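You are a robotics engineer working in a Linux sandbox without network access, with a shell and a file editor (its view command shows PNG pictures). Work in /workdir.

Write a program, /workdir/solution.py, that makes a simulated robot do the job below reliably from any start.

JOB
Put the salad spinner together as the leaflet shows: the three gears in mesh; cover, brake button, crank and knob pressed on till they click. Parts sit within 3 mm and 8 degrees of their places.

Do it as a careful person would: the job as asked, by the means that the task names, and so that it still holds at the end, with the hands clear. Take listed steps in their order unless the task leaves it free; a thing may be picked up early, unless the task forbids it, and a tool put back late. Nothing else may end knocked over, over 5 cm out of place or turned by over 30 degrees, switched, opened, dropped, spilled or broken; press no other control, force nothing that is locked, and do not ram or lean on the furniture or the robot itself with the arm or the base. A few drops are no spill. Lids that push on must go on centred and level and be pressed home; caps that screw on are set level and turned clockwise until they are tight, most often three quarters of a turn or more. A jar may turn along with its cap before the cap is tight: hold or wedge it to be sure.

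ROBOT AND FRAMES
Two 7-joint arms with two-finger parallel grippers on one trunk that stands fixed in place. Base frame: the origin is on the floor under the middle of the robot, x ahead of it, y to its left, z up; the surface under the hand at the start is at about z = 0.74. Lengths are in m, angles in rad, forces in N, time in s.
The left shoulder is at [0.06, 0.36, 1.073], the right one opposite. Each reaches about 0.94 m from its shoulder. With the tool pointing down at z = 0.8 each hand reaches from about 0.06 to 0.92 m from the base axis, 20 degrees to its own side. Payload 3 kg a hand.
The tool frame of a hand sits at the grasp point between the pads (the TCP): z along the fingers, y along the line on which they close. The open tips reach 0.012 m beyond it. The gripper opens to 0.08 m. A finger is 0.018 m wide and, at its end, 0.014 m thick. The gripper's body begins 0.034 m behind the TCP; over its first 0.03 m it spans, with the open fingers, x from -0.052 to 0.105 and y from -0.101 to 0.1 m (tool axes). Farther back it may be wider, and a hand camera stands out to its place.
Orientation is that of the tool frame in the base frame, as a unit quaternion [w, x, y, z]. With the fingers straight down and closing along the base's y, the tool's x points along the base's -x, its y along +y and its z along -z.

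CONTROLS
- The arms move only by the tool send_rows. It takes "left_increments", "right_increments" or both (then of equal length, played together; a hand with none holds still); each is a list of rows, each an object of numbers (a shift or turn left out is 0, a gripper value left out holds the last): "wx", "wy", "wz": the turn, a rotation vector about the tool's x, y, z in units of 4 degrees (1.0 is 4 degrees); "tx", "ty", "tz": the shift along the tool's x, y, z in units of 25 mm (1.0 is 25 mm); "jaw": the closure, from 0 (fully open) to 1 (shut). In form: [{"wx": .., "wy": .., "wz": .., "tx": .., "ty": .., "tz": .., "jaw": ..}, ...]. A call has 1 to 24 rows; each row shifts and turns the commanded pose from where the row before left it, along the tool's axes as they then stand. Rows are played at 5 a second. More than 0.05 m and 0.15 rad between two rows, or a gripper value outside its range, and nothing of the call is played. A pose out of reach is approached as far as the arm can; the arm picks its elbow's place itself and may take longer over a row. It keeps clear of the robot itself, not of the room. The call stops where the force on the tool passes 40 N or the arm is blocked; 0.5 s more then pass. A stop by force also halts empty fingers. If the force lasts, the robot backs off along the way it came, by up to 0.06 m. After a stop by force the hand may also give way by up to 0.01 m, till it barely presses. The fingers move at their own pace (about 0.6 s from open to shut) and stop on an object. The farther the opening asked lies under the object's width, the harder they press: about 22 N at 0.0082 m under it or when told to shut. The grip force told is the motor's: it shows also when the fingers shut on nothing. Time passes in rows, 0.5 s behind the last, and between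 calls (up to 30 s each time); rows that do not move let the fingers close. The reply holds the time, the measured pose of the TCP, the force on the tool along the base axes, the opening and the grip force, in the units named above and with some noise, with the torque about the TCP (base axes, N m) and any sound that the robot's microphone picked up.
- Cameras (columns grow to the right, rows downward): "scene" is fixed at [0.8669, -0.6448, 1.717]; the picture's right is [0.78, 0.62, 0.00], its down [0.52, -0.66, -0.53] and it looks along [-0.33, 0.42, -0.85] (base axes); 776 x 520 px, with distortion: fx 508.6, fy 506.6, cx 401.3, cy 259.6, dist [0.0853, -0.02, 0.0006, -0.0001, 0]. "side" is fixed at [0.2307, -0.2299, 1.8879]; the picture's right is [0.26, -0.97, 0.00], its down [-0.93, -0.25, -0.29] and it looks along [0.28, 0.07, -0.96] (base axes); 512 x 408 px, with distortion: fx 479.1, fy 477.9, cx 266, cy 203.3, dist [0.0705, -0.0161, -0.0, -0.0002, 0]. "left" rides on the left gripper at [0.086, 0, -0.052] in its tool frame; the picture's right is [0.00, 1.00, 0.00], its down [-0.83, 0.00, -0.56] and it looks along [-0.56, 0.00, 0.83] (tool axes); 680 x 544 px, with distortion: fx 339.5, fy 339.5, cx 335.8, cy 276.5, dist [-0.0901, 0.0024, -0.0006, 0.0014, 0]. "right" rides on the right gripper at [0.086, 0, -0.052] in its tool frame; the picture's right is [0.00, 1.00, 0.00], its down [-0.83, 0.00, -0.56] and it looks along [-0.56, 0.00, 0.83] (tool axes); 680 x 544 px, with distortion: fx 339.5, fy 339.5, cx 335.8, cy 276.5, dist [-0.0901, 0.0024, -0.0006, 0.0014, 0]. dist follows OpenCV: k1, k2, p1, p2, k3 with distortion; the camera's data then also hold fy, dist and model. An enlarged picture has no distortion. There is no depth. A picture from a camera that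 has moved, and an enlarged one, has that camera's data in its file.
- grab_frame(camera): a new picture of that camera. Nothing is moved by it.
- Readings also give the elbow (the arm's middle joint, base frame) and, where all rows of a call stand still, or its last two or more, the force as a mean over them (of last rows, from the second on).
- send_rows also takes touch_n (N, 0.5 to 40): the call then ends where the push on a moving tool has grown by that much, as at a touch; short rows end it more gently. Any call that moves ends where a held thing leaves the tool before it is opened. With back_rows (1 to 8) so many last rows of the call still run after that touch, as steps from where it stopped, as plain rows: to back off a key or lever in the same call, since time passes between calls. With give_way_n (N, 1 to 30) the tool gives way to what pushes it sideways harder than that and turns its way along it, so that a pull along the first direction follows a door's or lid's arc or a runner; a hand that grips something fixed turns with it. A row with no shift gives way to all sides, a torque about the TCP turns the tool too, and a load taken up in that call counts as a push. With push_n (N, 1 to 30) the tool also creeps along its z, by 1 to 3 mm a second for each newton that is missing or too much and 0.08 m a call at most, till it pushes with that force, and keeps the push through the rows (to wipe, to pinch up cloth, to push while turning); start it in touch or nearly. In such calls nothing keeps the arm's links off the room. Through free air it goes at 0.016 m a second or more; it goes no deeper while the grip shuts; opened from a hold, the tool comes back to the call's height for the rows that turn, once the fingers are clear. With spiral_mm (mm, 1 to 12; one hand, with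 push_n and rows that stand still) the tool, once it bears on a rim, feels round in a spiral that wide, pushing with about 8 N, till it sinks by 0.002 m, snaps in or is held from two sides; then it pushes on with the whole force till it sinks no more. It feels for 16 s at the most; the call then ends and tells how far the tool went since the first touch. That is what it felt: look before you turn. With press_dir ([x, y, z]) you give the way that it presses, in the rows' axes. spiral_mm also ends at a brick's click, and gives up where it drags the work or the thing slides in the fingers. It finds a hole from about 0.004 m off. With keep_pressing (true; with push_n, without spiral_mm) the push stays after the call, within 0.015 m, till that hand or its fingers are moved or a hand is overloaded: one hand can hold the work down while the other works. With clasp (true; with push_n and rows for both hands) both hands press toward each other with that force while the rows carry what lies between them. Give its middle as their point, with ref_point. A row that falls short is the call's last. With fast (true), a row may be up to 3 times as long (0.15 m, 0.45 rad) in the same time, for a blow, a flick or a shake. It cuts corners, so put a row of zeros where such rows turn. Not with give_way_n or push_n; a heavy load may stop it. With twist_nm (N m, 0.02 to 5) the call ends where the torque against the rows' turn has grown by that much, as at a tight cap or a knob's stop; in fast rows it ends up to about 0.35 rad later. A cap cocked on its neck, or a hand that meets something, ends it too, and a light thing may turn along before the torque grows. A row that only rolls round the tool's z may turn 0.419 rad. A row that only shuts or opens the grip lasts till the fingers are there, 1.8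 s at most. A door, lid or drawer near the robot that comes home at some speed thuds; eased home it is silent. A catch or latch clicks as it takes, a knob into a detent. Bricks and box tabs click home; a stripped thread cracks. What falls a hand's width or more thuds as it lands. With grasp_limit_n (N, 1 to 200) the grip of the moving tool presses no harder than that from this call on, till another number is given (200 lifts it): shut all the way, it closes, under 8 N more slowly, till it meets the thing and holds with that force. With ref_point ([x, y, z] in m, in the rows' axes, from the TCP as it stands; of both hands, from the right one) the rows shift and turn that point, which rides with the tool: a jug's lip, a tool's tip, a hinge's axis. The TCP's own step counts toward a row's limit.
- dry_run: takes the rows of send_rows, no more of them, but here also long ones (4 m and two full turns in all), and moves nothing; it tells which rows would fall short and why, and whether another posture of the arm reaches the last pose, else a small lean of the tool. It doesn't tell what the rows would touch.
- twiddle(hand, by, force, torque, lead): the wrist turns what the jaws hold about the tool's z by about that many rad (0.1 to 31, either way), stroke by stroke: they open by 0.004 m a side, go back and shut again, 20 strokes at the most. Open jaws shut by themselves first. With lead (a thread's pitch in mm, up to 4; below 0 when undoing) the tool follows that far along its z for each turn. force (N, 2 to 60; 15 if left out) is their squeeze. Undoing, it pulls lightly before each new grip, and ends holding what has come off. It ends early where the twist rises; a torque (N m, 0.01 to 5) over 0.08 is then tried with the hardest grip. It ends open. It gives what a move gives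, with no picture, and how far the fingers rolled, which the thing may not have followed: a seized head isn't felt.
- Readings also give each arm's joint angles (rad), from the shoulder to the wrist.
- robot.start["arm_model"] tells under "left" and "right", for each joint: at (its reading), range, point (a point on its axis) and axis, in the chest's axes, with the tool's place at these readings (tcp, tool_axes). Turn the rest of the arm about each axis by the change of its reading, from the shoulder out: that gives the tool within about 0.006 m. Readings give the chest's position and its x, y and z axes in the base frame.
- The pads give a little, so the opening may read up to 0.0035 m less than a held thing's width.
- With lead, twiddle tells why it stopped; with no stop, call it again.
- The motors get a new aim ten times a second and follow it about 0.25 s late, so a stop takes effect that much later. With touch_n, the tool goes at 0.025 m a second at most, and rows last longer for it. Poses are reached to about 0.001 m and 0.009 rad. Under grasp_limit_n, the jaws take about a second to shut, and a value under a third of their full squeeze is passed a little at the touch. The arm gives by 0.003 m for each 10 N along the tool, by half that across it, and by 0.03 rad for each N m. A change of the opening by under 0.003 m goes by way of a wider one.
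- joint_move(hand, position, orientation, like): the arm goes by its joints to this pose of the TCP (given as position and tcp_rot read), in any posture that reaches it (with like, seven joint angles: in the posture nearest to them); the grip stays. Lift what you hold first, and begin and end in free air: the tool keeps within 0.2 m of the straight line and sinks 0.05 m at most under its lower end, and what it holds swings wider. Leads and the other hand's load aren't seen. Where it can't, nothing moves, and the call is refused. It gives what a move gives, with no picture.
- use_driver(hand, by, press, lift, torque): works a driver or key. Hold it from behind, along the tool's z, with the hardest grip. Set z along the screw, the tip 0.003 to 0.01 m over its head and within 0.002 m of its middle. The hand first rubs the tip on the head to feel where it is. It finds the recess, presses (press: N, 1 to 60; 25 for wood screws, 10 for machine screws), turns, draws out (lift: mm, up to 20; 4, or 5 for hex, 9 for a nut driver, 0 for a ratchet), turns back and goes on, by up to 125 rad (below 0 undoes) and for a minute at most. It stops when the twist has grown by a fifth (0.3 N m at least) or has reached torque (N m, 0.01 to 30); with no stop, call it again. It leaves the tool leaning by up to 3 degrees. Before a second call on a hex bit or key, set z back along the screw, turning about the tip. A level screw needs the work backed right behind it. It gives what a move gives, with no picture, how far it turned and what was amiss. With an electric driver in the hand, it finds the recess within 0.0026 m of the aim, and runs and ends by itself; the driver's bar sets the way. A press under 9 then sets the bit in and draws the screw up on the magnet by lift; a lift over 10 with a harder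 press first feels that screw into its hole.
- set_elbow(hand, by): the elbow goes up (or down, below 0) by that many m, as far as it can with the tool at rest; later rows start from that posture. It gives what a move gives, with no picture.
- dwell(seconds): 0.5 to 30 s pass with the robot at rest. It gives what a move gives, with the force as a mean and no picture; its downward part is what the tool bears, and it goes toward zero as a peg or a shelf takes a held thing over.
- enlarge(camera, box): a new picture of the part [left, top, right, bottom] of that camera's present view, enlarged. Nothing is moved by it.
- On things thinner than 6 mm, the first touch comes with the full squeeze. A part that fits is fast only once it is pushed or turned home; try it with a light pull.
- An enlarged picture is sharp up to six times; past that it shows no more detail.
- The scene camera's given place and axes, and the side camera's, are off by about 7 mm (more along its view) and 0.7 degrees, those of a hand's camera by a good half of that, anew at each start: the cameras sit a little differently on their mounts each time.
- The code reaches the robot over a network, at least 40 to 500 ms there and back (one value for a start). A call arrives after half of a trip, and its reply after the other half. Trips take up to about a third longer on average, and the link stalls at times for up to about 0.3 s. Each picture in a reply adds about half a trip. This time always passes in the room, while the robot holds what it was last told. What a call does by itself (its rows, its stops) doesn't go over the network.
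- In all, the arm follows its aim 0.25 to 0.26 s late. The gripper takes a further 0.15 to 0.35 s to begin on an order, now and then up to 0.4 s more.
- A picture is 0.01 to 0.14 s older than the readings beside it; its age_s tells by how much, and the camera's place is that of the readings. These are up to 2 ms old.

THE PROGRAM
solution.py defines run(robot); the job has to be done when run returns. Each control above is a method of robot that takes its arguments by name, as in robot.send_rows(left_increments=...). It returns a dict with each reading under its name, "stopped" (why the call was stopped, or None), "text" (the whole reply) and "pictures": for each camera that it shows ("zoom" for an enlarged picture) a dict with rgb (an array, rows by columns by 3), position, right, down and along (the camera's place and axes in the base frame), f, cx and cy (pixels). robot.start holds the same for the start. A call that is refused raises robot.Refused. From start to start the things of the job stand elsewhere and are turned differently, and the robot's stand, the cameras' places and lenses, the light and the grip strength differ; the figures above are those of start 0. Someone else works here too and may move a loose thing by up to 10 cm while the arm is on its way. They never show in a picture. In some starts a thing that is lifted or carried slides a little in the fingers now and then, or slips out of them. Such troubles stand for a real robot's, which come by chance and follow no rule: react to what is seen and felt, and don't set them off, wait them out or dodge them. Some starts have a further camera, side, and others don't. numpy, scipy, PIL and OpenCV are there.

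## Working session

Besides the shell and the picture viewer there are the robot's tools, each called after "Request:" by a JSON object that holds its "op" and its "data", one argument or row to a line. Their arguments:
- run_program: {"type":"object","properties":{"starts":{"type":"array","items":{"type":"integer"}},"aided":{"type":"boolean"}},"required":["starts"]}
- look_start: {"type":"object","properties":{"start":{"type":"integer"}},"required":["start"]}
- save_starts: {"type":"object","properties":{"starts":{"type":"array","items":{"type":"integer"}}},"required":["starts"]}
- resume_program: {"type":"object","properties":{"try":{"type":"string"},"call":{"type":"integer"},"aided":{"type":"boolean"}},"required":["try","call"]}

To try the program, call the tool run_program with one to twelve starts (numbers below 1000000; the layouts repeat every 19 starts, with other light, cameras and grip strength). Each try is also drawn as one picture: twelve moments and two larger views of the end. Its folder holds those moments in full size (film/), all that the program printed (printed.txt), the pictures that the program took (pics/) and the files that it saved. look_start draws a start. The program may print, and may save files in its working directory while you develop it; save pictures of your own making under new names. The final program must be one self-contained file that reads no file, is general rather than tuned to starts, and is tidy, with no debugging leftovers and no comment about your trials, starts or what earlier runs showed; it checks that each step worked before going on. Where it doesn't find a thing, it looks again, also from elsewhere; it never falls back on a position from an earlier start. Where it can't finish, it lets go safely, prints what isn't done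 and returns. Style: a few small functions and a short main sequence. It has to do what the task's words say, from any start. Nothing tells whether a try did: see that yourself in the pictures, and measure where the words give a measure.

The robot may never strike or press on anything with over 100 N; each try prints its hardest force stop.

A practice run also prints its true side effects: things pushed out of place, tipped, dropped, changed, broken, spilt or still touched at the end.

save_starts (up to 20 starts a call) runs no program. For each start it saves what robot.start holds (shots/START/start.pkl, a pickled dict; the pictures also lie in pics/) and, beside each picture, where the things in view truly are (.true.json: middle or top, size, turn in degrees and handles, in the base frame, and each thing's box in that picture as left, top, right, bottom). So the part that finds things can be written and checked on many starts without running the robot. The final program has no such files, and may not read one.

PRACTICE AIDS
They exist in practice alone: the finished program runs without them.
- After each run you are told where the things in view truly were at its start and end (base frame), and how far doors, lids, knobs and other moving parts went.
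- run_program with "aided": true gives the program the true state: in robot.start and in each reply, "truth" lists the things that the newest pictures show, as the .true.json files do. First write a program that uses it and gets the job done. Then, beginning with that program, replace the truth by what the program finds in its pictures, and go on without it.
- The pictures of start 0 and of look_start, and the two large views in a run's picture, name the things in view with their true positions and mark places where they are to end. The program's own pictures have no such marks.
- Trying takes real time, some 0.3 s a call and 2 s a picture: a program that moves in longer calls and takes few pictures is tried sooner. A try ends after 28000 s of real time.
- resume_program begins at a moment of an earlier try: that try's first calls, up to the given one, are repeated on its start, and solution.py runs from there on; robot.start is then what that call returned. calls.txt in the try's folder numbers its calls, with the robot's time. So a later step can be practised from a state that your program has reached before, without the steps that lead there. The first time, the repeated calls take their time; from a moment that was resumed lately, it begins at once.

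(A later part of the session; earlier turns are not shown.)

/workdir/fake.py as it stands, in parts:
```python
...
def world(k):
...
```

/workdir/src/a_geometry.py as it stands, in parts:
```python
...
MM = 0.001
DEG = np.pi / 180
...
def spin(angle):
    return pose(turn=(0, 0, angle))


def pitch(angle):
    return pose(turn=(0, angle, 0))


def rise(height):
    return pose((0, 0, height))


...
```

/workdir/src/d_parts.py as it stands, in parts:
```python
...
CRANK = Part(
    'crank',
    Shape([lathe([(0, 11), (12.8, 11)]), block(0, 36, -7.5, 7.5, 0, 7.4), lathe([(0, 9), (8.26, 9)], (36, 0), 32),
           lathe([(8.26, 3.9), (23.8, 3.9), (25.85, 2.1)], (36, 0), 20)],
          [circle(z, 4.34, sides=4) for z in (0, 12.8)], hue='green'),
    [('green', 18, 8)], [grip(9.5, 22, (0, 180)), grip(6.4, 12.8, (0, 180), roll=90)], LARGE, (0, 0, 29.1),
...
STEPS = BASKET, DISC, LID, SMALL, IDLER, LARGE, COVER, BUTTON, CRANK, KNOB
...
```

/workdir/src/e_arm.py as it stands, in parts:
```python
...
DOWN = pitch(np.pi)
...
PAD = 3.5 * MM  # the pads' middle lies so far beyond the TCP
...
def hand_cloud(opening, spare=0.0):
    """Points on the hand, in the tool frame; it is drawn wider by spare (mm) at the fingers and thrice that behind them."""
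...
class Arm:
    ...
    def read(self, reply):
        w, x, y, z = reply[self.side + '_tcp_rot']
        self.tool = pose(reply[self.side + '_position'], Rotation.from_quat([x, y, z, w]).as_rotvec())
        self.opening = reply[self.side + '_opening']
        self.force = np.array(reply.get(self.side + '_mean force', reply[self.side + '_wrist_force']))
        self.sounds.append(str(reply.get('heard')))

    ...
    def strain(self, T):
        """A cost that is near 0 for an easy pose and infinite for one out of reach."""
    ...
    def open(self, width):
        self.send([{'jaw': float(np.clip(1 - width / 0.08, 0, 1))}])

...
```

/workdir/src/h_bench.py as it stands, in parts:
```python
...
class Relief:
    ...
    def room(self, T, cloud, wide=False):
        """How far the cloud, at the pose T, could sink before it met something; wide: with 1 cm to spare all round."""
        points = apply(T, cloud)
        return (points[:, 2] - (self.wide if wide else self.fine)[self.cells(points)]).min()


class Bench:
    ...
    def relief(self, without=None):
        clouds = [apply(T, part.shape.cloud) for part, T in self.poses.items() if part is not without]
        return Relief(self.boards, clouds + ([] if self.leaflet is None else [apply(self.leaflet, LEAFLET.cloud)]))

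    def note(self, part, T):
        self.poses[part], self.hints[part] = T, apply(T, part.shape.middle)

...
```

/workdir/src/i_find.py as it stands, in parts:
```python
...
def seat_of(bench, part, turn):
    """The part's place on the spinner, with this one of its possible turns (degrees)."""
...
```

```bash
cd /workdir && cat src/j_plan.py src/k_hands.py devwrap.py fake.py
```

```text
# ---------------------------------------------------------------- choosing how to hold a part and where to put it

@dataclass
class Hold:
    tool: np.ndarray  # the tool's pose in the part's frame
    width: float


def squeeze(relief, T, opening):
    """A cost for how close the hand comes to things at this pose; infinite if it would meet one."""
    if relief.room(T, hand_cloud(opening)) < -0.5 * MM:
        return np.inf
    return sum(relief.room(T, hand_cloud(opening, spare)) < -0.5 * MM for spare in (1.5, 3))


def holds(arm, part, T, relief):
    """The ways in which this arm can take hold of the part at the pose T, each with a cost."""
    level = np.arctan2(T[2, 1], T[2, 0]) / DEG
    for rank, (middle, width, angles) in enumerate(part.grips):
        for angle in level + np.arange(0, 360, 15) if angles is None else angles:
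            for lean in range(-180, 180, 15):
                for back in (0, 1.5, 3, 4.5, 6):
                    tool = middle @ spin(angle * DEG) @ pitch(lean * DEG) @ rise(PAD + back * MM) @ DOWN
                    tilt = tilt_of(T @ tool @ DOWN)
                    if tilt > 56 * DEG or arm.strain(T @ tool) == np.inf:
                        break
                    cost = squeeze(relief, T @ tool, width + 8 * MM)
                    if cost < np.inf:
                        yield cost + arm.strain(T @ tool) + tilt / (40 * DEG) + back / 2 + 3 * rank, Hold(tool, width)
                        break


def seats(bench, part):
    """Offers, for a hold, the part's possible places on the spinner: (cost, pose, turn)."""
    options = [(seat_of(bench, part, turn), turn) for turn in part.fits]
    if part in (LID, CRANK):
        facing = -90 * DEG if part is LID else yaw_of(bench.poses[LID])
        options = [min(options, key=lambda option: abs(wrap(yaw_of(option[0]) - facing)))]

    def offer(hold):
        lean = tilt_of(hold.tool @ DOWN)
        return [(lean / (8 * DEG), T, turn) for T, turn in options if lean < 31 * DEG]
    return offer


def free_spots(bench, part, relief, count=3):
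    """Level, empty places among the parts, near this one and within easy reach of both arms if that can be."""
    step = 4 * MM
    heights = cv2.dilate(relief.fine, np.ones((5, 5)))[::4, ::4]
    size = 2 * int((np.linalg.norm(part.shape.cloud[:, :2], axis=1).max() + 0.018) / step) + 1
    uneven = cv2.morphologyEx(heights, cv2.MORPH_GRADIENT, cv2.getStructuringElement(cv2.MORPH_ELLIPSE, (size, size)))
    places = CORNER + step * np.moveaxis(np.indices(heights.shape), 0, -1)
    known = np.concatenate([*bench.boards, [hint[:2] for hint in bench.hints.values()]])
    table = cv2.fillConvexPoly(np.zeros(heights.shape), cv2.convexHull(np.int32((known - CORNER)[:, ::-1] / step)), 1)
    cost = np.linalg.norm(places - bench.hints[part][:2], axis=2)
    for arm in bench.arms:
        cost += 3 * np.maximum(0, np.linalg.norm(places - arm.shoulder[:2], axis=2) - 0.7)
    cost[(uneven > MM) | (heights > TABLE + BOARD + MM) | (table == 0) | (places[..., 0] < 0.36)] = np.inf
    while count and cost.min() < np.inf:
        at = np.unravel_index(cost.argmin(), cost.shape)
        yield np.array([*places[at], heights[at]])
        cost[np.linalg.norm(places - places[at], axis=2) < 0.08] = np.inf
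        count -= 1


def rests(bench, part, relief):
    """Offers, for a hold, ways to set the part down as upright as may be: (cost, pose, None)."""
    spots = list(free_spots(bench, part, relief))

    def offer(hold):
        for lean in range(-45, 46, 15):
            T = pitch(lean * DEG) @ DOWN @ inv(hold.tool)
            points = apply(T, part.shape.cloud[::7])
            T = pose(-np.r_[points[:, :2].mean(0), points[:, 2].min()]) @ T
            for (rank, spot), heading in itertools.product(enumerate(spots), range(0, 360, 30)):
                yield tilt_of(T) / (5 * DEG) + abs(lean) / 40 + rank, pose(spot, (0, 0, heading * DEG)) @ T, None
    return offer


def choose(arm, start, held, offer, relief):
    """The cheapest hold and goal that the arm can do, as (hold, goal, turn); None if there is none."""
    options = [(cost + price, hold, T, turn) for cost, hold in held for price, T, turn in offer(hold)]
    checked = []
    for cost, hold, T, turn in sorted(options, key=first):
        if len(checked) >= 12 and cost > checked[11][0]:
            break
        cost += arm.strain(T @ hold.tool)
        if cost < np.inf:
            cost += squeeze(relief, T @ hold.tool, hold.width + 3 * MM) + abs(arm.heading(T @ hold.tool) - arm.heading(start @ hold.tool)) / 3
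        if cost < np.inf:
            checked = sorted([*checked, (cost, hold, T, turn)], key=first)
    for _, hold, T, turn in checked[:12]:
        if arm.reaches(*(rise(up) @ P @ hold.tool for P, up in ((start, 0), (start, 0.06), (T, 0.06), (T, 0)))):
            return hold, T, turn
    return None


# ---------------------------------------------------------------- handling

def pick(bench, arm, part, hold):
    """Takes hold of the part, after a last look that it is still there; returns its pose in the tool frame."""
    T = bench.poses[part]
    goal = T @ hold.tool
    bench.travel(arm, rise(0.035) @ goal)
    view = arm.picture(bench.hints[part], part.shape.radius + 0.006)
    seen, found = fit_among(bench, part, bench.poses.pop(part), [view], reach=6 * MM, doubt=(3, 3, 1, 2, 2, 5))
    if found < SEEN or distance(seen, T) > 2.5 * MM:
        raise Setback('it is no longer where it was seen')
    arm.open(hold.width + 8 * MM)
    arm.move(rise(0.02) @ goal, 0.03, touch_n=4)
    arm.settle(rise(0.02) @ goal)
    if not arm.move(rise(0.002) @ goal, 0.015, touch_n=3) and arm.tool[2, 3] > goal[2, 3] + 4 * MM:
        raise Setback('a finger met something')
    arm.move(goal, 0.005, touch_n=2)
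    arm.open(0)
    if abs(arm.opening + MM - hold.width) > 2.5 * MM:
        raise Setback('the fingers did not close on it')
    held = inv(arm.tool) @ T
    return pose((0, -(held @ hold.tool)[1, 3], 0)) @ held


def in_hand(arm, part, held):
    """The part's pose in the tool frame as the camera sees it now; it may have slid."""
    view = arm.picture(apply(arm.tool @ held, part.shape.middle), part.shape.radius + 0.006)
    T, found = polish(part.shape, view.tool @ held, [view], reach=6 * MM, doubt=(2, 2, 2, 5, 5, 5))
    return inv(view.tool) @ T if found > SEEN else held


def wiggle(arm, reach, angle):
    """Rows that move the tool once round a small circle and turn it to and fro about the vertical."""
    point = arm.tool[:3, 3]
    return arm.rows([pose(point + reach * np.array([np.sin(a), np.sin(2 * a), 0]), (0, 0, angle * np.sin(a + a))) @ pose(-point) @ arm.tool
                     for a in np.linspace(0, 2 * np.pi, 17)[1:]])


def press(arm, part, goal):
    """Lowers the part till it touches, then presses it home, harder and with a wiggle if need be; tells whether it is."""
    arm.sounds.clear()
    arm.move(rise(-2 * MM) @ goal, 0.006, touch_n=3)
    for force, restless in ((4, False), (7, False), (6, True), (12, False)) if part.clicks else ((2, False), (3, True), (6, True)):
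        rows = wiggle(arm, 0.8 * MM, 4 * DEG) if restless else [{}] * 8
        arm.send(rows, push_n=force, press_dir=[float(x) for x in -arm.tool[2, :3]])
        home = arm.tool[2, 3] < goal[2, 3] + 2.5 * MM
        if home and (not part.clicks or any('snap' in sound for sound in arm.sounds)):
            return True
    return False


def let_go(bench, arm, part, held):
    bench.note(part, arm.tool @ held)
    if arm.force[2] > 3:
        arm.move(rise(0.3 * MM * arm.force[2]) @ arm.tool, 0.01)
    arm.open(arm.opening + 4.5 * MM)
    arm.move(rise(0.035) @ arm.tool, 0.04)


def insert(bench, arm, part, held, turn):
    """Carries the part over its place, aims by camera and presses it home."""
    hover = rise((part.sink + 12) * MM)
    bench.travel(arm, hover @ seat_of(bench, part, turn) @ inv(held), apply(held, part.shape.cloud))
    for attempt in range(4):
        held = in_hand(arm, part, held)
        if LID in bench.stack:
            view = arm.picture(seat_of(bench, part, turn)[:3, 3], 0.065)
            view.covers.append((part.shape, view.tool @ held))
            if not follow(bench, [view], (part.base, part.mate and part.mate[0])):
                raise Setback('the spinner is no longer where it was seen')
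        hidden_turn = 30 * attempt if part is DISC else 0  # the disc's hexagon socket does not show from above
        goal = seat_of(bench, part, turn + hidden_turn) @ inv(held)
        above = rise((part.sink + 3) * MM) @ goal
        arm.move(above, 0.02, touch_n=4)
        arm.settle(above)
        if press(arm, part, goal):
            bench.clicked.add(part)
            return let_go(bench, arm, part, held)
        arm.move(hover @ goal, 0.02)
    raise Setback('it would not go on')


def set_down(bench, arm, part, held, rest):
    goal = rest @ inv(held)
    bench.travel(arm, rise(0.012) @ goal, apply(held, part.shape.cloud))
    arm.move(rise(-0.006) @ goal, 0.006, touch_n=2)
    let_go(bench, arm, part, held)
    del bench.poses[part]


def free_hand(bench, arm, part, held):
    """After a setback: sets the part down if it is still held, and lifts the hand clear."""
    if held is not None and arm.opening > 4 * MM:
        hold, relief = Hold(inv(held), arm.opening), bench.relief()
        try:
            plan = choose(arm, arm.tool @ held, [(0, hold)], rests(bench, part, relief), relief)
            if plan:
                return set_down(bench, arm, part, held, plan[1])
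            arm.move(rise(TABLE - arm.tool[2, 3]) @ arm.tool, 0.015, touch_n=3)
        except Setback:
            pass
    if held is not None:
        bench.hints.pop(part)
        bench.views = []
    arm.open(arm.opening + 0.01)
    arm.move(rise(0.05) @ arm.tool, 0.04)


def transfer(bench, part):
    """Takes the part to its place or, if no hold allows that, to a free spot from where one does."""
    T = bench.poses[part]
    arm = bench.arm_for(T[:3, 3], bench.hints[BOWL])
    options, relief = list(holds(arm, part, T, bench.relief())), bench.relief(without=part)
    plan = choose(arm, T, options, seats(bench, part), relief) or choose(arm, T, options, rests(bench, part, relief), relief)
    if plan is None:
        del bench.poses[part]
        raise Setback('there is no way to take hold of it')
    hold, goal, turn = plan
    held = None
    try:
        held = pick(bench, arm, part, hold)
        if turn is None:
            set_down(bench, arm, part, held, goal)
        else:
            insert(bench, arm, part, held, turn)
    except Setback:
        free_hand(bench, arm, part, held)
        raise


def fit(bench, part):
    """Puts the part in its place and sees that it sits there; tries again after setbacks."""
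    for _ in range(8):
        try:
            if part not in bench.poses:
                find(bench, part)
            if in_place(bench, part) and (part in bench.clicked or not part.clicks):
                return bench.stack.append(part)
            transfer(bench, part)
        except Setback as setback:
            print(f'{part.name}: {setback}')
        inspect(bench, part)
    raise LookupError(f'the {part.name} would not go into its place')


def run(robot):
    bench = Bench(robot)
    try:
        survey(bench)
        chart(bench)
        for arm in bench.arms:
            calibrate(bench, arm)
        chart(bench)
        for part in (BOWL, DISC, LID, BASKET, LARGE, IDLER, SMALL, BUTTON, COVER, CRANK, KNOB):
            if part not in bench.poses:
                find(bench, part)
        for part in STEPS:
            fit(bench, part)
        print('The salad spinner is put together.')
    except (Setback, LookupError, robot.Refused) as trouble:
        print(f'Stopped: {trouble}. Not fitted:', ', '.join(part.name for part in STEPS if part not in bench.stack))
    for arm in bench.arms:
        bench.park(arm)
# ---- dev only: tracing
import time,traceback,pickle
np.set_printoptions(precision=1,suppress=True,linewidth=200)
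_NAMES={'lid':'spinner lid','disc':'drive disc','bowl':'spinner bowl','basket':'spinner basket','cover':'gear cover','knob':'spinner knob','crank':'spinner crank'}
_D=dict(robot=None,clock=0,truth={},f=None,stage=[],t0=time.time())
def _S(T): return f'{T[:3,3]*1000} yaw {yaw_of(T)/DEG:.1f} tilt {tilt_of(T)/DEG:.1f}'
def _say(*a):
    print(f"{_D['clock']:5.0f} #{len(_D['robot'].log)-1:<4d}",*a,file=_D['f'],flush=True)
def _err(part,T):
    t=_D['truth'].get(_NAMES.get(part.name,part.name))
    return '' if t is None else f"| err {(apply(T,part.shape.middle)-t['centre'])*1000} true tilt {t['tilt']:.0f} yaw {t['yaw']:.0f}"
class _Logged:
    def __init__(s,robot):
        s._r=robot; s.start=robot.start; s.Refused=robot.Refused; s.log=[('start',{},s._strip(robot.start),None)]
    def _strip(s,r):
        q={k:v for k,v in r.items() if k!='pictures'}
        q['pictures']={c:{k:v for k,v in p.items() if k!='rgb'} for c,p in r.get('pictures',{}).items()}
        for t in r.get('truth',[]): _D['truth'][t['name']]=t
        _D['clock']=r.get('clock',_D['clock'])
        return q
    def __getattr__(s,n):
        f=getattr(s._r,n)
        def g(**k):
            r=f(**k); s.log.append((n,k,s._strip(r),_D['stage'][-1] if _D['stage'] else None))
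            if n=='dry_run' and 'fall short' in r['text']: _say('   dry:',r['text'][:150].replace('\n',' '))
            if r.get('heard'): _say('   HEARD',r['heard'])
            if r.get('stopped') and not _D['stage'][-1].startswith('press'): _say('   stopped in',_D['stage'][-1],':',r['stopped'][:110])
            if n=='send_rows' and _D['stage'][-1].startswith('press'):
                sd='left' if 'left_increments' in k else 'right'
                _say('   push',k.get('push_n','touch'),'off',(np.array(r[sd+'_position'])-_D['goal'][:3,3])*1000,'F',r.get(sd+'_mean force',r[sd+'_wrist_force']),'open',r[sd+'_opening'],(r['stopped'] or '')[:50])
            return r
        return g
def _wrap(name,after=None,before=None,stage=True):
    f=globals()[name]
    def g(*a,**k):
        part=next((x for x in a if isinstance(x,Part)),None)
        if stage: _D['stage'].append(name+(' '+part.name if part else ''))
        if before: before(*a,**k)
        t=time.process_time()
        try: r=f(*a,**k)
        except (Setback,LookupError) as e:
            if name in('transfer','find','inspect','calibrate'): _say('!!',name,part and part.name,e)
            raise
        finally:
            if stage: _D['stage'].pop()
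        _D['dt']=time.process_time()-t
        if after: after(r,*a,**k)
        return r
    globals()[name]=g
_FITS=[]
def _keep(kind,part,T,views,r,k): _FITS.append((kind,part.name,T,[(v.call,v.arm.side,v.arm.mount) for v in views],r,k,{p.name:P for p,P in _D['bench'].poses.items()}))
_vi=View.__init__
def _vinit(s,*a): _vi(s,*a); s.call=len(_D['robot'].log)-1
View.__init__=_vinit
_wrap('survey',lambda r,b,*a:_say('survey done'),lambda b,*a:_D.update(bench=b))
_wrap('chart',lambda r,b:_say('chart',len(b.boards),b.leaflet is not None and _S(b.leaflet)))
_wrap('calibrate',lambda r,b,a:_say('calib',a.side,(inv(MOUNT)@a.mount)[:3,3]*1000,turn_of(inv(MOUNT)@a.mount)/DEG,[(p.name,_err(p,T)) for p,T in b.poses.items()][-1]))
_wrap('search',lambda r,p,v,s:(_keep('search',p,s,v,r,{}),_say('search',p.name,v[0].arm.side[0],_S(r[0]),'q %.2f %.0fs'%(r[1],_D['dt']),_err(p,r[0]))),stage=False)
_wrap('find')
_wrap('fit_among',lambda r,b,p,T,v,**k:(_keep('among',p,T,v,r,k),_say('  fit',p.name,len(v),'moved',(r[0][:3,3]-T[:3,3])*1000,'yaw %.1f tilt %.1f q %.2f'%(yaw_of(r[0]@inv(T))/DEG,tilt_of(r[0])/DEG,r[1]),_err(p,r[0]))),stage=False)
_wrap('choose',lambda r,arm,T,h,*a:_say('choose',arm.side,len(h),r and 'tool tilt %.0f lean %.0f head %.0f -> %s head %.0f turn %s'%(tilt_of(T@r[0].tool@DOWN)/DEG,tilt_of(r[0].tool@DOWN)/DEG,arm.heading(T@r[0].tool)/DEG,_S(r[1]),arm.heading(r[1]@r[0].tool)/DEG,r[2]),r and r[0].tool[:3,3]*1000,'%.0fs'%_D['dt']))
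_wrap('pick',lambda r,b,arm,p,h:_say('picked',p.name,'opening %.1f'%(arm.opening*1000),'off',(r@h.tool)[:3,3]*1000))
_pol=polish
def polish(shape,T,views,*a,**k):
    r=_pol(shape,T,views,*a,**k); _D['q']=r[1]; return r
_wrap('in_hand',lambda r,arm,p,h:_say('  in hand moved',(r[:3,3]-h[:3,3])*1000,turn_of(r@inv(h))/DEG,'q %.2f'%_D['q'],_err(p,arm.tool@r)))
_wrap('press',lambda r,*a:_say('  press',r),lambda arm,p,g:(_D.update(goal=g),_say('  pre off',(arm.tool[:3,3]-g[:3,3])*1000,turn_of(arm.tool@inv(g))/DEG)))
_wrap('in_place',lambda r,b,p:_say('in place',p.name,r,(b.poses[p][:3,3]-seat_of(b,p,0)[:3,3])*1000,'rel yaw %.1f'%(yaw_of(inv(seat_of(b,p,0))@b.poses[p])/DEG)),stage=False)
for _n in('inspect','transfer','insert','set_down','free_hand','let_go'): _wrap(_n)
_wrap('fit',None,lambda b,p:_say('=====',p.name))
_run=run
def run(robot):
    _D['f']=open('trace.txt','w'); _D['robot']=r=_Logged(robot); _D['stage'].append('main')
    try: _run(r)
    except Exception: traceback.print_exc(); traceback.print_exc(file=_D['f'])
    finally:
        _say('END real %.0f'%(time.time()-_D['t0'])); pickle.dump(r.log,open('log.pkl','wb')); pickle.dump(_FITS,open('fits.pkl','wb'))
# kinematic fake robot for smoke tests of the planner (no pictures)
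exec(open('dev.py').read())
import json
SHAPES={p.name:p for p in (BOWL,*STEPS)}
class Fake:
    Refused=RuntimeError
    def __init__(s,k):
        s.start=pickle.load(open(f'shots/{k}/start.pkl','rb')); s.state=dict(s.start); s.n=0
    def dry_run(s,**k): return {'text':'ok'}
    def send_rows(s,**k):
        side='left' if 'left_increments' in k else 'right'; w,x,y,z=s.state[side+'_tcp_rot']
        T=pose(s.state[side+'_position'],Rotation.from_quat([x,y,z,w]).as_rotvec())
        for r in k[side+'_increments']:
            t=np.array([r.get('t'+c,0) for c in 'xyz'])*.025; w=np.array([r.get('w'+c,0) for c in 'xyz'])*4*DEG
            assert np.linalg.norm(t)<.05 and np.linalg.norm(w)<.15,(t,w)
            T=T@pose(t,w); s.n+=1
            if 'jaw' in r: s.state[side+'_opening']=.08*(1-r['jaw'])
        x,y,z,w=Rotation.from_matrix(T[:3,:3]).as_quat(); s.state[side+'_position']=T[:3,3]; s.state[side+'_tcp_rot']=[w,x,y,z]
        return dict(s.state)
Arm.picture=lambda s,p,r: type('V',(),dict(T=s.tool@MOUNT))
def world(k):
    rb=Fake(k); b=Bench(rb); tr={}
    for f in glob.glob(f'shots/{k}/**/*.true.json',recursive=True):
        j=json.load(open(f)); j=j['things'] if isinstance(j,dict) and 'things' in j else j
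        for t in j: tr[t['name'],round(t['centre'][1],2)]=t
    for (n,_),t in tr.items():
        T=pose((*t['centre'][:2],t['foot_top_z'][0]),(0,0,t['yaw']*DEG))
        if n=='prep board': b.boards.append(apply(T,np.c_[SQUARE*(.168,.131),[0]*4])[:,:2])
        elif 'leaflet' in n: b.leaflet=T@spin(np.pi/2)@pose((-.099,0,0))
        else:
            p=next(p for p in SHAPES.values() if NAMES.get(p.name,p.name)==n)
            if t['tilt']>3: T[2,3]=.752
            b.note(p,T@pose((-.017,0,0)) if p is CRANK else T)
    return rb,b
if __name__=='__main__':
  for k in map(int,sys.argv[1:]):
    rb,b=world(k); s=f'{k}:'; t=time.time()
    for p in STEPS:
        T=b.poses[p]; arm=b.arm_for(T[:3,3],b.hints[BOWL])
        b.look(arm,b.hints[p],p.shape.radius+.018,p)
        o,rel=list(holds(arm,p,T,b.relief())),b.relief(without=p)
        plan=choose(arm,T,o,seats(b,p),rel)
        if not plan:
            plan=choose(arm,T,o,rests(b,p,rel),rel); s+=f' {p.name} RELAY({len(o)}) {plan and plan[1][:2,3]}'
            if plan:
                b.note(p,plan[1]); T=plan[1]; arm=b.arm_for(T[:3,3],b.hints[BOWL]); o=list(holds(arm,p,T,b.relief())); plan=choose(arm,T,o,seats(b,p),rel)
        if not plan: s+=' FAIL'; b.note(p,seat_of(b,p,0)); b.stack.append(p); continue
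        h,g,turn=plan; s+=f' {p.name[:3]}:{arm.side[0]}{tilt_of(h.tool@DOWN)/DEG:.0f}/{h.tool[2,3]*1000-3.5-p.grips[0][0][2,3]*1000:.0f}'
        b.travel(arm,rise(.035)@T@h.tool); arm.move(T@h.tool); del b.poses[p]; arm.open(h.width)
        b.travel(arm,rise((p.sink+12)*MM)@g@h.tool,apply(inv(h.tool),p.shape.cloud)); b.note(p,g); 
        b.look(arm,b.hints[p],.07,p); b.stack.append(p)
    print(s,rb.n//5,'s','%.0f'%(time.time()-t),flush=True)
```

```bash
cd /workdir && cat dev.py devload.py mont.py; cat v/summ.txt | head -80
```

```text
import sys,pickle,os,glob,time
for f in sorted(glob.glob('/workdir/src/[a-y]_*.py'),key=lambda f:'abdcgefhijklmnopqrstuvwxyz'.index(os.path.basename(f)[0])): exec(compile(open(f).read(),f,'exec'))
from devload import *
from mont import mont
np.set_printoptions(precision=2,suppress=True,linewidth=200)
NAMES={'lid':'spinner lid','disc':'drive disc','bowl':'spinner bowl','basket':'spinner basket','small gear':'small gear','idler gear':'idler gear','large gear':'large gear','cover':'gear cover','button':'brake button','knob':'spinner knob','crank':'spinner crank','leaflet':'spinner leaflet'}
def S(T): return f'{T[:3,3]*1000} yaw {yaw_of(T)/DEG:.1f} tilt {tilt_of(T)/DEG:.2f}'
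class FakeRobot:
    def __init__(s,start): s.start=start
class Run:
    def __init__(s,d):
        s.dir=d; s.A=load_log(d); st=dict(s.A[0]['r']); st['pictures']={c:pic(s.A[0],c) for c in ('left','right')}
        s.arms={k:Arm(FakeRobot(st),k) for k in ('left','right')}
        s.truth={}
        for k,a in s.arms.items():
            vs=s.views('survey',k); a.grey=table_chroma(vs[0]) if vs else np.float32([.11,-.25])
        for e in s.A:
            for t in e['r'].get('truth',[]): s.truth.setdefault(t['name'],t)
    def view(s,i):
        e=s.A[i]; side=e['args']['camera']; j=i
        while side+'_position' not in s.A[j]['r']: j-=1
        a=s.arms[side]; a.read(s.A[j]['r']); v=View(pic(e),a); v.i=i; return v
    def views(s,tag,side=None): return [s.view(e['i']) for e in s.A if e['tag']==tag and e['call']=='enlarge' and side in(None,e['args']['camera'])]
    def pose(s,n):
        t=s.truth[NAMES[n]]; T=pose((*t['centre'][:2],t['foot_top_z'][0]),(0,0,t['yaw']*DEG))
        return T@pose((-.017,0,0)) if n=='crank' else T
def runs(n): return sorted(glob.glob(f'/workdir/runs/{n:03d}_*'))
def overlay(view,items,r=7):
    im=view.rgb[...,::-1].copy(); im=cv2.convertScaleAbs(im,alpha=235/np.percentile(im,99.5))
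    for sh,T in items:
        for u in model_edges(sh,T,view)[2]: cv2.circle(im,tuple(np.rint(u*8).astype(int)),r,(255,0,255),-1,cv2.LINE_AA,3)
    return im
import pickle,glob,cv2,numpy as np,os
def rundir(run):
    return run if isinstance(run,str) else glob.glob(f'/workdir/runs/{run:03d}_*')[0]
def load_log(run):
    d=rundir(run)
    log=pickle.load(open(d+'/log.pkl','rb'))
    files=[f for f in sorted(glob.glob(d+'/pics/*.png'),key=lambda f:int(os.path.basename(f).split('_')[0])) if not os.path.basename(f).startswith('000_')]
    need=sum(len(r['pictures']) for n,k,r,t in log[1:])
    files=files[len(files)-need:]
    out=[]
    for i,(n,k,r,tag) in enumerate(log):
        for c,p in r['pictures'].items(): p['file']=f'{d}/pics/000_{c}.png' if i==0 else files.pop(0)
        out.append(dict(i=i,call=n,args=k,r=r,tag=tag))
    return out
def pic(e,c=None):
    c=c or list(e['r']['pictures'])[0]
    p=dict(e['r']['pictures'][c]); p['rgb']=cv2.imread(p['file'])[...,::-1].copy(); return p
import cv2,numpy as np,pickle,sys
def load(f):
    if f.endswith('.pkl'): return pickle.load(open(f,'rb'))['rgb'][...,::-1]
    return cv2.imread(f)
def mont(files,out,cols=3,w=660,gain=None,flip=False):
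    ims=[]
    for f in files:
        i=load(f) if isinstance(f,str) else f
        if flip: i=i[::-1,::-1]
        i=cv2.resize(i,(w,int(w*0.8)),interpolation=cv2.INTER_AREA)
        g=gain or 235/max(np.percentile(i,99.5),1)
        i=cv2.convertScaleAbs(i,alpha=g)
        if isinstance(f,str): cv2.putText(i,f.split('/')[-1],(4,14),0,0.45,(255,0,255),1)
        ims.append(i)
    while len(ims)%cols: ims.append(ims[0]*0)
    cv2.imwrite(out,np.vstack([np.hstack(ims[i:i+cols]) for i in range(0,len(ims),cols)]))
if __name__=='__main__':
    mont(sys.argv[4:],sys.argv[1],int(sys.argv[2]),int(sys.argv[3]))
--- 0 [0.5117, 0.1069, 1.0421] [0.4994, -0.286, 1.0418] [-0.0, -0.0001, 1.0732] ['scene', 'right', 'left', 'side'] [ 0.8669 -0.6448  1.717 ]
  spinner bowl     [0.596, -0.099, 0.784] [0.169, 0.169, 0.088] -89.0 0 [0.74, 0.828] 
  spinner basket   [0.656, 0.299, 0.786] [0.147, 0.147, 0.068] -14.0 0 [0.752, 0.82] 
  drive disc       [0.667, 0.09, 0.775] [0.137, 0.137, 0.046] -180.0 0 [0.752, 0.798] 
  spinner lid      [0.632, -0.307, 0.768] [0.174, 0.174, 0.032] -176.0 0 [0.752, 0.784] 
  small gear       [0.418, 0.33, 0.744] [0.025, 0.026, 0.009] -113.0 0 [0.74, 0.749] 
  idler gear       [0.452, 0.071, 0.754] [0.03, 0.03, 0.009] -156.0 48 [0.736, 0.771] 
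  large gear       [0.519, 0.118, 0.772] [0.047, 0.047, 0.04] 176.0 0 [0.752, 0.792] 
  gear cover       [0.666, -0.553, 0.769] [0.105, 0.083, 0.038] -113.0 9 [0.74, 0.798] 
  brake button     [0.541, -0.526, 0.763] [0.022, 0.022, 0.022] 44.0 0 [0.752, 0.774] 
  spinner crank    [0.441, -0.102, 0.753] [0.056, 0.022, 0.026] -64.0 0 [0.74, 0.766] 
  spinner knob     [0.557, -0.448, 0.766] [0.024, 0.024, 0.028] 38.0 0 [0.752, 0.78] 
  prep board       [0.59, 0.179, 0.746] [0.336, 0.262, 0.012] -91.0 0 [0.74, 0.752] 
  prep board       [0.587, -0.37, 0.746] [0.336, 0.262, 0.012] -91.0 0 [0.74, 0.752] 
  spinner leaflet  [0.873, -0.023, 0.873] [0.42, 0.193, 0.265] -93.0 0 [0.74, 1.005] 
--- 1 [0.5632, 0.2695, 1.0618] [0.4965, -0.2344, 1.0982] [0.0001, 0.0001, 1.073] ['scene', 'right', 'left', 'side'] [ 0.2627 -1.4407  1.8526]
  spinner bowl     [0.589, 0.005, 0.784] [0.169, 0.169, 0.088] -90.0 0 [0.74, 0.828] 
  spinner basket   [0.641, 0.426, 0.786] [0.147, 0.147, 0.068] 77.0 0 [0.752, 0.82] 
  drive disc       [0.634, 0.191, 0.775] [0.137, 0.137, 0.046] -90.0 0 [0.752, 0.798] 
  spinner lid      [0.626, -0.193, 0.768] [0.174, 0.174, 0.032] -90.0 0 [0.752, 0.784] 
  small gear       [0.427, 0.372, 0.744] [0.025, 0.026, 0.009] -28.0 0 [0.74, 0.749] 
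  idler gear       [0.453, 0.454, 0.752] [0.03, 0.03, 0.009] 22.0 39 [0.739, 0.766] 
  large gear       [0.437, 0.075, 0.76] [0.047, 0.047, 0.04] 38.0 0 [0.74, 0.78] 
  gear cover       [0.714, -0.405, 0.769] [0.105, 0.083, 0.038] -55.0 9 [0.74, 0.798] 
  brake button     [0.458, -0.309, 0.763] [0.022, 0.022, 0.022] -102.0 0 [0.752, 0.774] 
  spinner crank    [0.404, -0.112, 0.753] [0.056, 0.022, 0.026] -74.0 0 [0.74, 0.766] 
  spinner knob     [0.411, -0.237, 0.752] [0.024, 0.024, 0.028] -99.0 90 [0.737, 0.767] 
  prep board       [0.584, 0.281, 0.746] [0.336, 0.262, 0.012] -90.0 0 [0.74, 0.752] 
  prep board       [0.584, -0.271, 0.746] [0.336, 0.262, 0.012] -90.0 0 [0.74, 0.752] 
--- 2 [0.528, 0.234, 1.0638] [0.5823, -0.3079, 1.0715] [0.0001, -0.0001, 1.073] ['scene', 'right', 'left', 'side'] [ 0.2535 -0.7485  1.6195]
  spinner bowl     [0.486, -0.094, 0.784] [0.169, 0.169, 0.088] -94.0 0 [0.74, 0.828] 
  spinner basket   [0.58, 0.351, 0.786] [0.147, 0.147, 0.068] -46.0 0 [0.752, 0.82] 
  drive disc       [0.533, 0.132, 0.775] [0.137, 0.137, 0.046] 28.0 0 [0.752, 0.798] 
  spinner lid      [0.526, -0.293, 0.768] [0.174, 0.174, 0.032] -90.0 0 [0.752, 0.784] 
  small gear       [0.328, 0.104, 0.744] [0.025, 0.026, 0.009] 49.0 0 [0.74, 0.749] 
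  idler gear       [0.302, 0.26, 0.745] [0.03, 0.03, 0.009] 75.0 0 [0.74, 0.749] 
  large gear       [0.388, 0.368, 0.767] [0.047, 0.047, 0.04] 64.0 20 [0.737, 0.797] 
  gear cover       [0.631, -0.479, 0.768] [0.105, 0.083, 0.038] 179.0 11 [0.74, 0.797] 
  brake button     [0.616, -0.172, 0.751] [0.022, 0.022, 0.022] 111.0 0 [0.74, 0.762] 
  spinner crank    [0.295, -0.204, 0.753] [0.056, 0.022, 0.026] -43.0 0 [0.74, 0.766] 
  spinner knob     [0.391, -0.313, 0.766] [0.024, 0.024, 0.028] -125.0 0 [0.752, 0.78] 
  prep board       [0.48, 0.187, 0.746] [0.336, 0.262, 0.012] -87.0 0 [0.74, 0.752] 
  prep board       [0.484, -0.371, 0.746] [0.336, 0.262, 0.012] -90.0 0 [0.74, 0.752] 
  spinner leaflet  [0.783, -0.134, 0.873] [0.42, 0.193, 0.265] -78.0 0 [0.74, 1.005] 
--- 3 [0.6271, 0.2825, 1.0551] [0.4849, -0.2082, 1.0655] [0.0, 0.0001, 1.073] ['scene', 'right', 'left', 'side'] [ 0.2531 -0.8227  1.5201]
  spinner bowl     [0.546, -0.044, 0.784] [0.169, 0.169, 0.088] -89.0 0 [0.74, 0.828] 
  spinner basket   [0.584, 0.362, 0.786] [0.147, 0.147, 0.068] -132.0 0 [0.752, 0.82] 
  drive disc       [0.584, 0.141, 0.775] [0.137, 0.137, 0.046] -90.0 0 [0.752, 0.798] 
  spinner lid      [0.575, -0.237, 0.768] [0.174, 0.174, 0.032] -90.0 0 [0.752, 0.784] 
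  small gear       [0.412, 0.449, 0.744] [0.025, 0.026, 0.009] -47.0 0 [0.74, 0.749] 
  idler gear       [0.385, 0.397, 0.745] [0.03, 0.03, 0.009] 89.0 0 [0.74, 0.749] 
  large gear       [0.451, 0.133, 0.772] [0.047, 0.047, 0.04] -144.0 0 [0.752, 0.792] 
  gear cover       [0.645, -0.428, 0.771] [0.105, 0.083, 0.038] 104.0 0 [0.752, 0.79] 
  brake button     [0.696, -0.287, 0.751] [0.022, 0.022, 0.022] -25.0 0 [0.74, 0.762] 
  spinner crank    [0.363, -0.033, 0.753] [0.056, 0.022, 0.026] 19.0 0 [0.74, 0.766] 
  spinner knob     [0.518, -0.522, 0.754] [0.024, 0.024, 0.028] -57.0 0 [0.74, 0.768] 
  prep board       [0.534, 0.231, 0.746] [0.336, 0.262, 0.012] -90.0 0 [0.74, 0.752] 
  prep board       [0.533, -0.316, 0.746] [0.336, 0.262, 0.012] -90.0 0 [0.74, 0.752] 
  spinner leaflet  [0.828, -0.062, 0.873] [0.42, 0.193, 0.265] -89.0 0 [0.74, 1.005] 
--- 4 [0.5764, 0.1858, 1.0424] [0.471, -0.2212, 1.0726] [-0.0001, -0.0002, 1.0731] ['scene', 'right', 'left', 'side'] [ 0.9589 -0.5353  1.7964]
  spinner bowl     [0.639, -0.095, 0.784] [0.169, 0.169, 0.088] -90.0 0 [0.74, 0.828] 
  spinner basket   [0.694, 0.37, 0.783] [0.147, 0.147, 0.068] -165.0 10 [0.734, 0.832] 
  drive disc       [0.684, 0.091, 0.775] [0.137, 0.137, 0.046] -90.0 0 [0.752, 0.798] 
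  spinner lid      [0.676, -0.293, 0.768] [0.174, 0.174, 0.032] -90.0 0 [0.752, 0.784] 
  small gear       [0.45, 0.096, 0.744] [0.025, 0.026, 0.009] 48.0 0 [0.74, 0.749] 
  idler gear       [0.475, 0.035, 0.745] [0.03, 0.03, 0.009] -171.0 0 [0.74, 0.749] 
  large gear       [0.514, 0.386, 0.76] [0.047, 0.047, 0.04] -34.0 0 [0.74, 0.78] 
  gear cover       [0.703, -0.576, 0.767] [0.105, 0.083, 0.038] -115.0 7 [0.74, 0.793] 
  brake button     [0.486, -0.488, 0.751] [0.022, 0.022, 0.022] 95.0 0 [0.74, 0.762] 
  spinner crank    [0.467, -0.243, 0.753] [0.056, 0.022, 0.026] 8.0 0 [0.74, 0.766] 
  spinner knob     [0.557, -0.337, 0.766] [0.024, 0.024, 0.028] 55.0 0 [0.752, 0.78] 
  prep board       [0.634, 0.181, 0.746] [0.336, 0.262, 0.012] -90.0 0 [0.74, 0.752] 
  prep board       [0.634, -0.371, 0.746] [0.336, 0.262, 0.012] -90.0 0 [0.74, 0.752] 
--- 5 [0.6543, 0.1625, 1.0821] [0.5655, -0.3557, 1.1026] [-0.0002, -0.0001, 1.0732] ['scene', 'right', 'left', 'side'] [ 1.0439 -0.9128  1.9578]
  spinner bowl     [0.618, -0.102, 0.784] [0.169, 0.169, 0.088] 6.0 0 [0.74, 0.828] 
  spinner basket   [0.7, 0.288, 0.786] [0.147, 0.147, 0.068] 66.0 0 [0.752, 0.82] 
  drive disc       [0.634, 0.091, 0.775] [0.137, 0.137, 0.046] -90.0 0 [0.752, 0.798] 
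  spinner lid      [0.615, -0.311, 0.768] [0.174, 0.174, 0.032] -91.0 0 [0.752, 0.784] 
  small gear       [0.425, 0.224, 0.744] [0.025, 0.026, 0.009] -15.0 0 [0.74, 0.749] 
  idler gear       [0.488, 0.069, 0.757] [0.03, 0.03, 0.009] 66.0 0 [0.752, 0.761] 
```

View /workdir/start0/pics/000_scene.png

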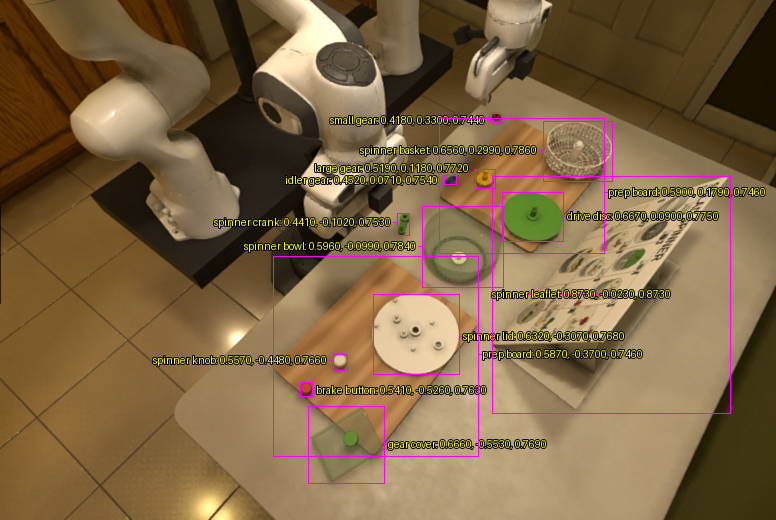

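```bash
cd /workdir && grep -E "^---|crank|bowl|prep" v/summ.txt | cut -c1-110 | awk '/^---/{print "--",$2; next}{print}' | sed -n '1,200p' | grep -A4 -E "^-- (0|2|8|13|16|18|11|14|15|17)$"; cat > t14.py <<'E'
exec(open('fake.py').read().split("if __name__")[0])
for k in (0,2,8,13,16,18):
    rb,b=world(k)
    for p in STEPS[:-2]:
        b.note(p,seat_of(b,p,0)); b.stack.append(p)
    T=b.poses[CRANK]
    for arm in b.arms:
        rel=b.relief()
        out=[]
        for a in (0,180):
          for lean in (-30,-15,0,15,30):
            tool=CRANK.grips[0][0]@spin(a*DEG)@pitch(lean*DEG)@rise(PAD+3*MM)@DOWN
            out.append('%d/%d: %.1f %.0f'%(a,lean,arm.strain(T@tool),1000*rel.room(T@tool,hand_cloud(.03))))
        print(k,arm.side,T[:2,3],out)
E
python3 t14.py
```

```text
-- 0
  spinner bowl     [0.596, -0.099, 0.784] [0.169, 0.169, 0.088] -89.0 0 [0.74, 0.828] 
  spinner crank    [0.441, -0.102, 0.753] [0.056, 0.022, 0.026] -64.0 0 [0.74, 0.766] 
  prep board       [0.59, 0.179, 0.746] [0.336, 0.262, 0.012] -91.0 0 [0.74, 0.752] 
  prep board       [0.587, -0.37, 0.746] [0.336, 0.262, 0.012] -91.0 0 [0.74, 0.752] 
--
-- 2
  spinner bowl     [0.486, -0.094, 0.784] [0.169, 0.169, 0.088] -94.0 0 [0.74, 0.828] 
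  spinner crank    [0.295, -0.204, 0.753] [0.056, 0.022, 0.026] -43.0 0 [0.74, 0.766] 
  prep board       [0.48, 0.187, 0.746] [0.336, 0.262, 0.012] -87.0 0 [0.74, 0.752] 
  prep board       [0.484, -0.371, 0.746] [0.336, 0.262, 0.012] -90.0 0 [0.74, 0.752] 
--
-- 8
  spinner bowl     [0.68, -0.045, 0.784] [0.169, 0.169, 0.088] -90.0 0 [0.74, 0.828] 
  spinner crank    [0.54, -0.263, 0.753] [0.056, 0.022, 0.026] -82.0 0 [0.74, 0.766] 
  prep board       [0.684, -0.321, 0.746] [0.336, 0.262, 0.012] -90.0 0 [0.74, 0.752] 
  prep board       [0.684, 0.231, 0.746] [0.336, 0.262, 0.012] -90.0 0 [0.74, 0.752] 
--
-- 11
  spinner bowl     [0.689, -0.045, 0.784] [0.169, 0.169, 0.088] -90.0 0 [0.74, 0.828] 
  spinner crank    [0.534, -0.271, 0.76] [0.056, 0.022, 0.026] 166.0 16 [0.739, 0.781] 
  prep board       [0.695, 0.236, 0.746] [0.336, 0.262, 0.012] -93.0 0 [0.74, 0.752] 
  prep board       [0.684, -0.321, 0.746] [0.336, 0.262, 0.012] -90.0 0 [0.74, 0.752] 
--
-- 13
  spinner bowl     [0.677, -0.005, 0.784] [0.169, 0.169, 0.088] -96.0 0 [0.74, 0.828] 
  spinner crank    [0.502, 0.053, 0.753] [0.056, 0.022, 0.026] 77.0 0 [0.74, 0.766] 
  prep board       [0.674, -0.287, 0.746] [0.336, 0.262, 0.012] -91.0 0 [0.74, 0.752] 
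  prep board       [0.7, 0.277, 0.746] [0.336, 0.262, 0.012] -88.0 0 [0.74, 0.752] 
-- 14
  spinner bowl     [0.526, -0.143, 0.784] [0.169, 0.169, 0.088] -89.0 0 [0.74, 0.828] 
  spinner crank    [0.376, -0.322, 0.759] [0.056, 0.022, 0.026] 172.0 13 [0.74, 0.778] 
  prep board       [0.534, 0.131, 0.746] [0.336, 0.262, 0.012] -90.0 0 [0.74, 0.752] 
  prep board       [0.534, -0.421, 0.746] [0.336, 0.262, 0.012] -90.0 0 [0.74, 0.752] 
-- 15
  spinner bowl     [0.583, -0.148, 0.784] [0.169, 0.169, 0.088] -87.0 0 [0.74, 0.828] 
  spinner crank    [0.441, -0.295, 0.761] [0.056, 0.022, 0.026] -172.0 19 [0.739, 0.783] 
  prep board       [0.584, -0.421, 0.746] [0.336, 0.262, 0.012] -90.0 0 [0.74, 0.752] 
  prep board       [0.584, 0.131, 0.746] [0.336, 0.262, 0.012] -90.0 0 [0.74, 0.752] 
-- 16
  spinner bowl     [0.687, 0.058, 0.784] [0.169, 0.169, 0.088] -90.0 0 [0.74, 0.828] 
  spinner crank    [0.832, -0.351, 0.753] [0.056, 0.022, 0.026] 134.0 0 [0.74, 0.766] 
  prep board       [0.672, 0.341, 0.746] [0.336, 0.262, 0.012] -87.0 0 [0.74, 0.752] 
  prep board       [0.68, -0.223, 0.746] [0.336, 0.262, 0.012] -94.0 0 [0.74, 0.752] 
-- 17
  spinner bowl     [0.631, 0.099, 0.784] [0.169, 0.169, 0.088] -92.0 0 [0.74, 0.828] 
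  spinner crank    [0.788, -0.298, 0.759] [0.056, 0.022, 0.026] -39.0 16 [0.739, 0.779] 
  prep board       [0.634, -0.171, 0.746] [0.336, 0.262, 0.012] -90.0 0 [0.74, 0.752] 
  prep board       [0.634, 0.381, 0.746] [0.336, 0.262, 0.012] -90.0 0 [0.74, 0.752] 
-- 18
  spinner bowl     [0.535, -0.091, 0.784] [0.169, 0.169, 0.088] -94.0 0 [0.74, 0.828] 
  spinner crank    [0.529, -0.565, 0.753] [0.056, 0.022, 0.026] 162.0 0 [0.74, 0.766] 
  prep board       [0.534, -0.371, 0.746] [0.336, 0.262, 0.012] -90.0 0 [0.74, 0.752] 
  prep board       [0.528, 0.186, 0.746] [0.336, 0.262, 0.012] -91.0 0 [0.74, 0.752] 
0 left [ 0.43 -0.09] ['0/-30: 0.0 0', '0/-15: 0.0 -37', '0/0: 0.0 -41', '0/15: 0.0 -48', '0/30: 0.0 -58', '180/-30: 3.4 -58', '180/-15: 3.4 -48', '180/0: 3.4 -41', '180/15: 3.4 -38', '180/30: 3.4 0']
0 right [ 0.43 -0.09] ['0/-30: 3.1 0', '0/-15: 3.1 -37', '0/0: 3.0 -41', '0/15: 3.0 -48', '0/30: 3.0 -58', '180/-30: 0.0 -58', '180/-15: 0.0 -48', '180/0: 0.0 -41', '180/15: 0.0 -38', '180/30: 0.0 0']
2 left [ 0.28 -0.19] ['0/-30: 0.2 0', '0/-15: 0.2 2', '0/0: 0.2 4', '0/15: 0.2 2', '0/30: 0.2 0', '180/-30: 1.0 -6', '180/-15: 1.0 2', '180/0: 1.0 4', '180/15: 1.0 2', '180/30: 1.0 0']
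2 right [ 0.28 -0.19] ['0/-30: inf 0', '0/-15: inf 2', '0/0: inf 4', '0/15: inf 2', '0/30: 2.7 0', '180/-30: 1.2 -6', '180/-15: inf 2', '180/0: inf 4', '180/15: inf 2', '180/30: inf 0']
8 left [ 0.54 -0.25] ['0/-30: 0.0 -12', '0/-15: 0.3 -10', '0/0: 1.5 -8', '0/15: inf -10', '0/30: inf -12', '180/-30: inf -12', '180/-15: inf -10', '180/0: inf -8', '180/15: inf -10', '180/30: inf -12']
8 right [ 0.54 -0.25] ['0/-30: 2.7 -12', '0/-15: 2.7 -10', '0/0: 2.7 -8', '0/15: 2.6 -10', '0/30: 2.6 -12', '180/-30: 0.0 -12', '180/-15: 0.0 -10', '180/0: 0.0 -8', '180/15: 0.0 -10', '180/30: 0.0 -12']
13 left [0.5  0.04] ['0/-30: inf -48', '0/-15: inf -46', '0/0: inf -41', '0/15: inf -46', '0/30: inf -50', '180/-30: 0.0 -48', '180/-15: 0.0 -46', '180/0: 0.0 -41', '180/15: 0.0 -46', '180/30: 0.0 -50']
13 right [0.5  0.04] ['0/-30: 0.0 -48', '0/-15: 0.0 -46', '0/0: 0.0 -41', '0/15: 0.0 -46', '0/30: 0.0 -50', '180/-30: inf -48', '180/-15: inf -46', '180/0: inf -41', '180/15: inf -46', '180/30: inf -50']
16 left [ 0.84 -0.36] ['0/-30: inf 0', '0/-15: inf 2', '0/0: inf 4', '0/15: inf 2', '0/30: inf 0', '180/-30: inf -6', '180/-15: inf 2', '180/0: inf 4', '180/15: inf 2', '180/30: inf 0']
16 right [ 0.84 -0.36] ['0/-30: inf 0', '0/-15: inf 2', '0/0: 2.4 4', '0/15: 1.2 2', '0/30: 0.7 0', '180/-30: 0.7 -6', '180/-15: 1.2 2', '180/0: 2.4 4', '180/15: inf 2', '180/30: inf 0']
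18 left [ 0.55 -0.57] ['0/-30: inf -4', '0/-15: inf -6', '0/0: inf -8', '0/15: inf -10', '0/30: inf -8', '180/-30: inf -8', '180/-15: inf -10', '180/0: inf -8', '180/15: inf -6', '180/30: inf -4']
18 right [ 0.55 -0.57] ['0/-30: 2.7 -4', '0/-15: 2.7 -6', '0/0: 2.7 -8', '0/15: 2.7 -10', '0/30: 2.7 -8', '180/-30: 0.0 -8', '180/-15: 0.0 -10', '180/0: 0.0 -8', '180/15: 0.0 -6', '180/30: 0.0 -4']
```

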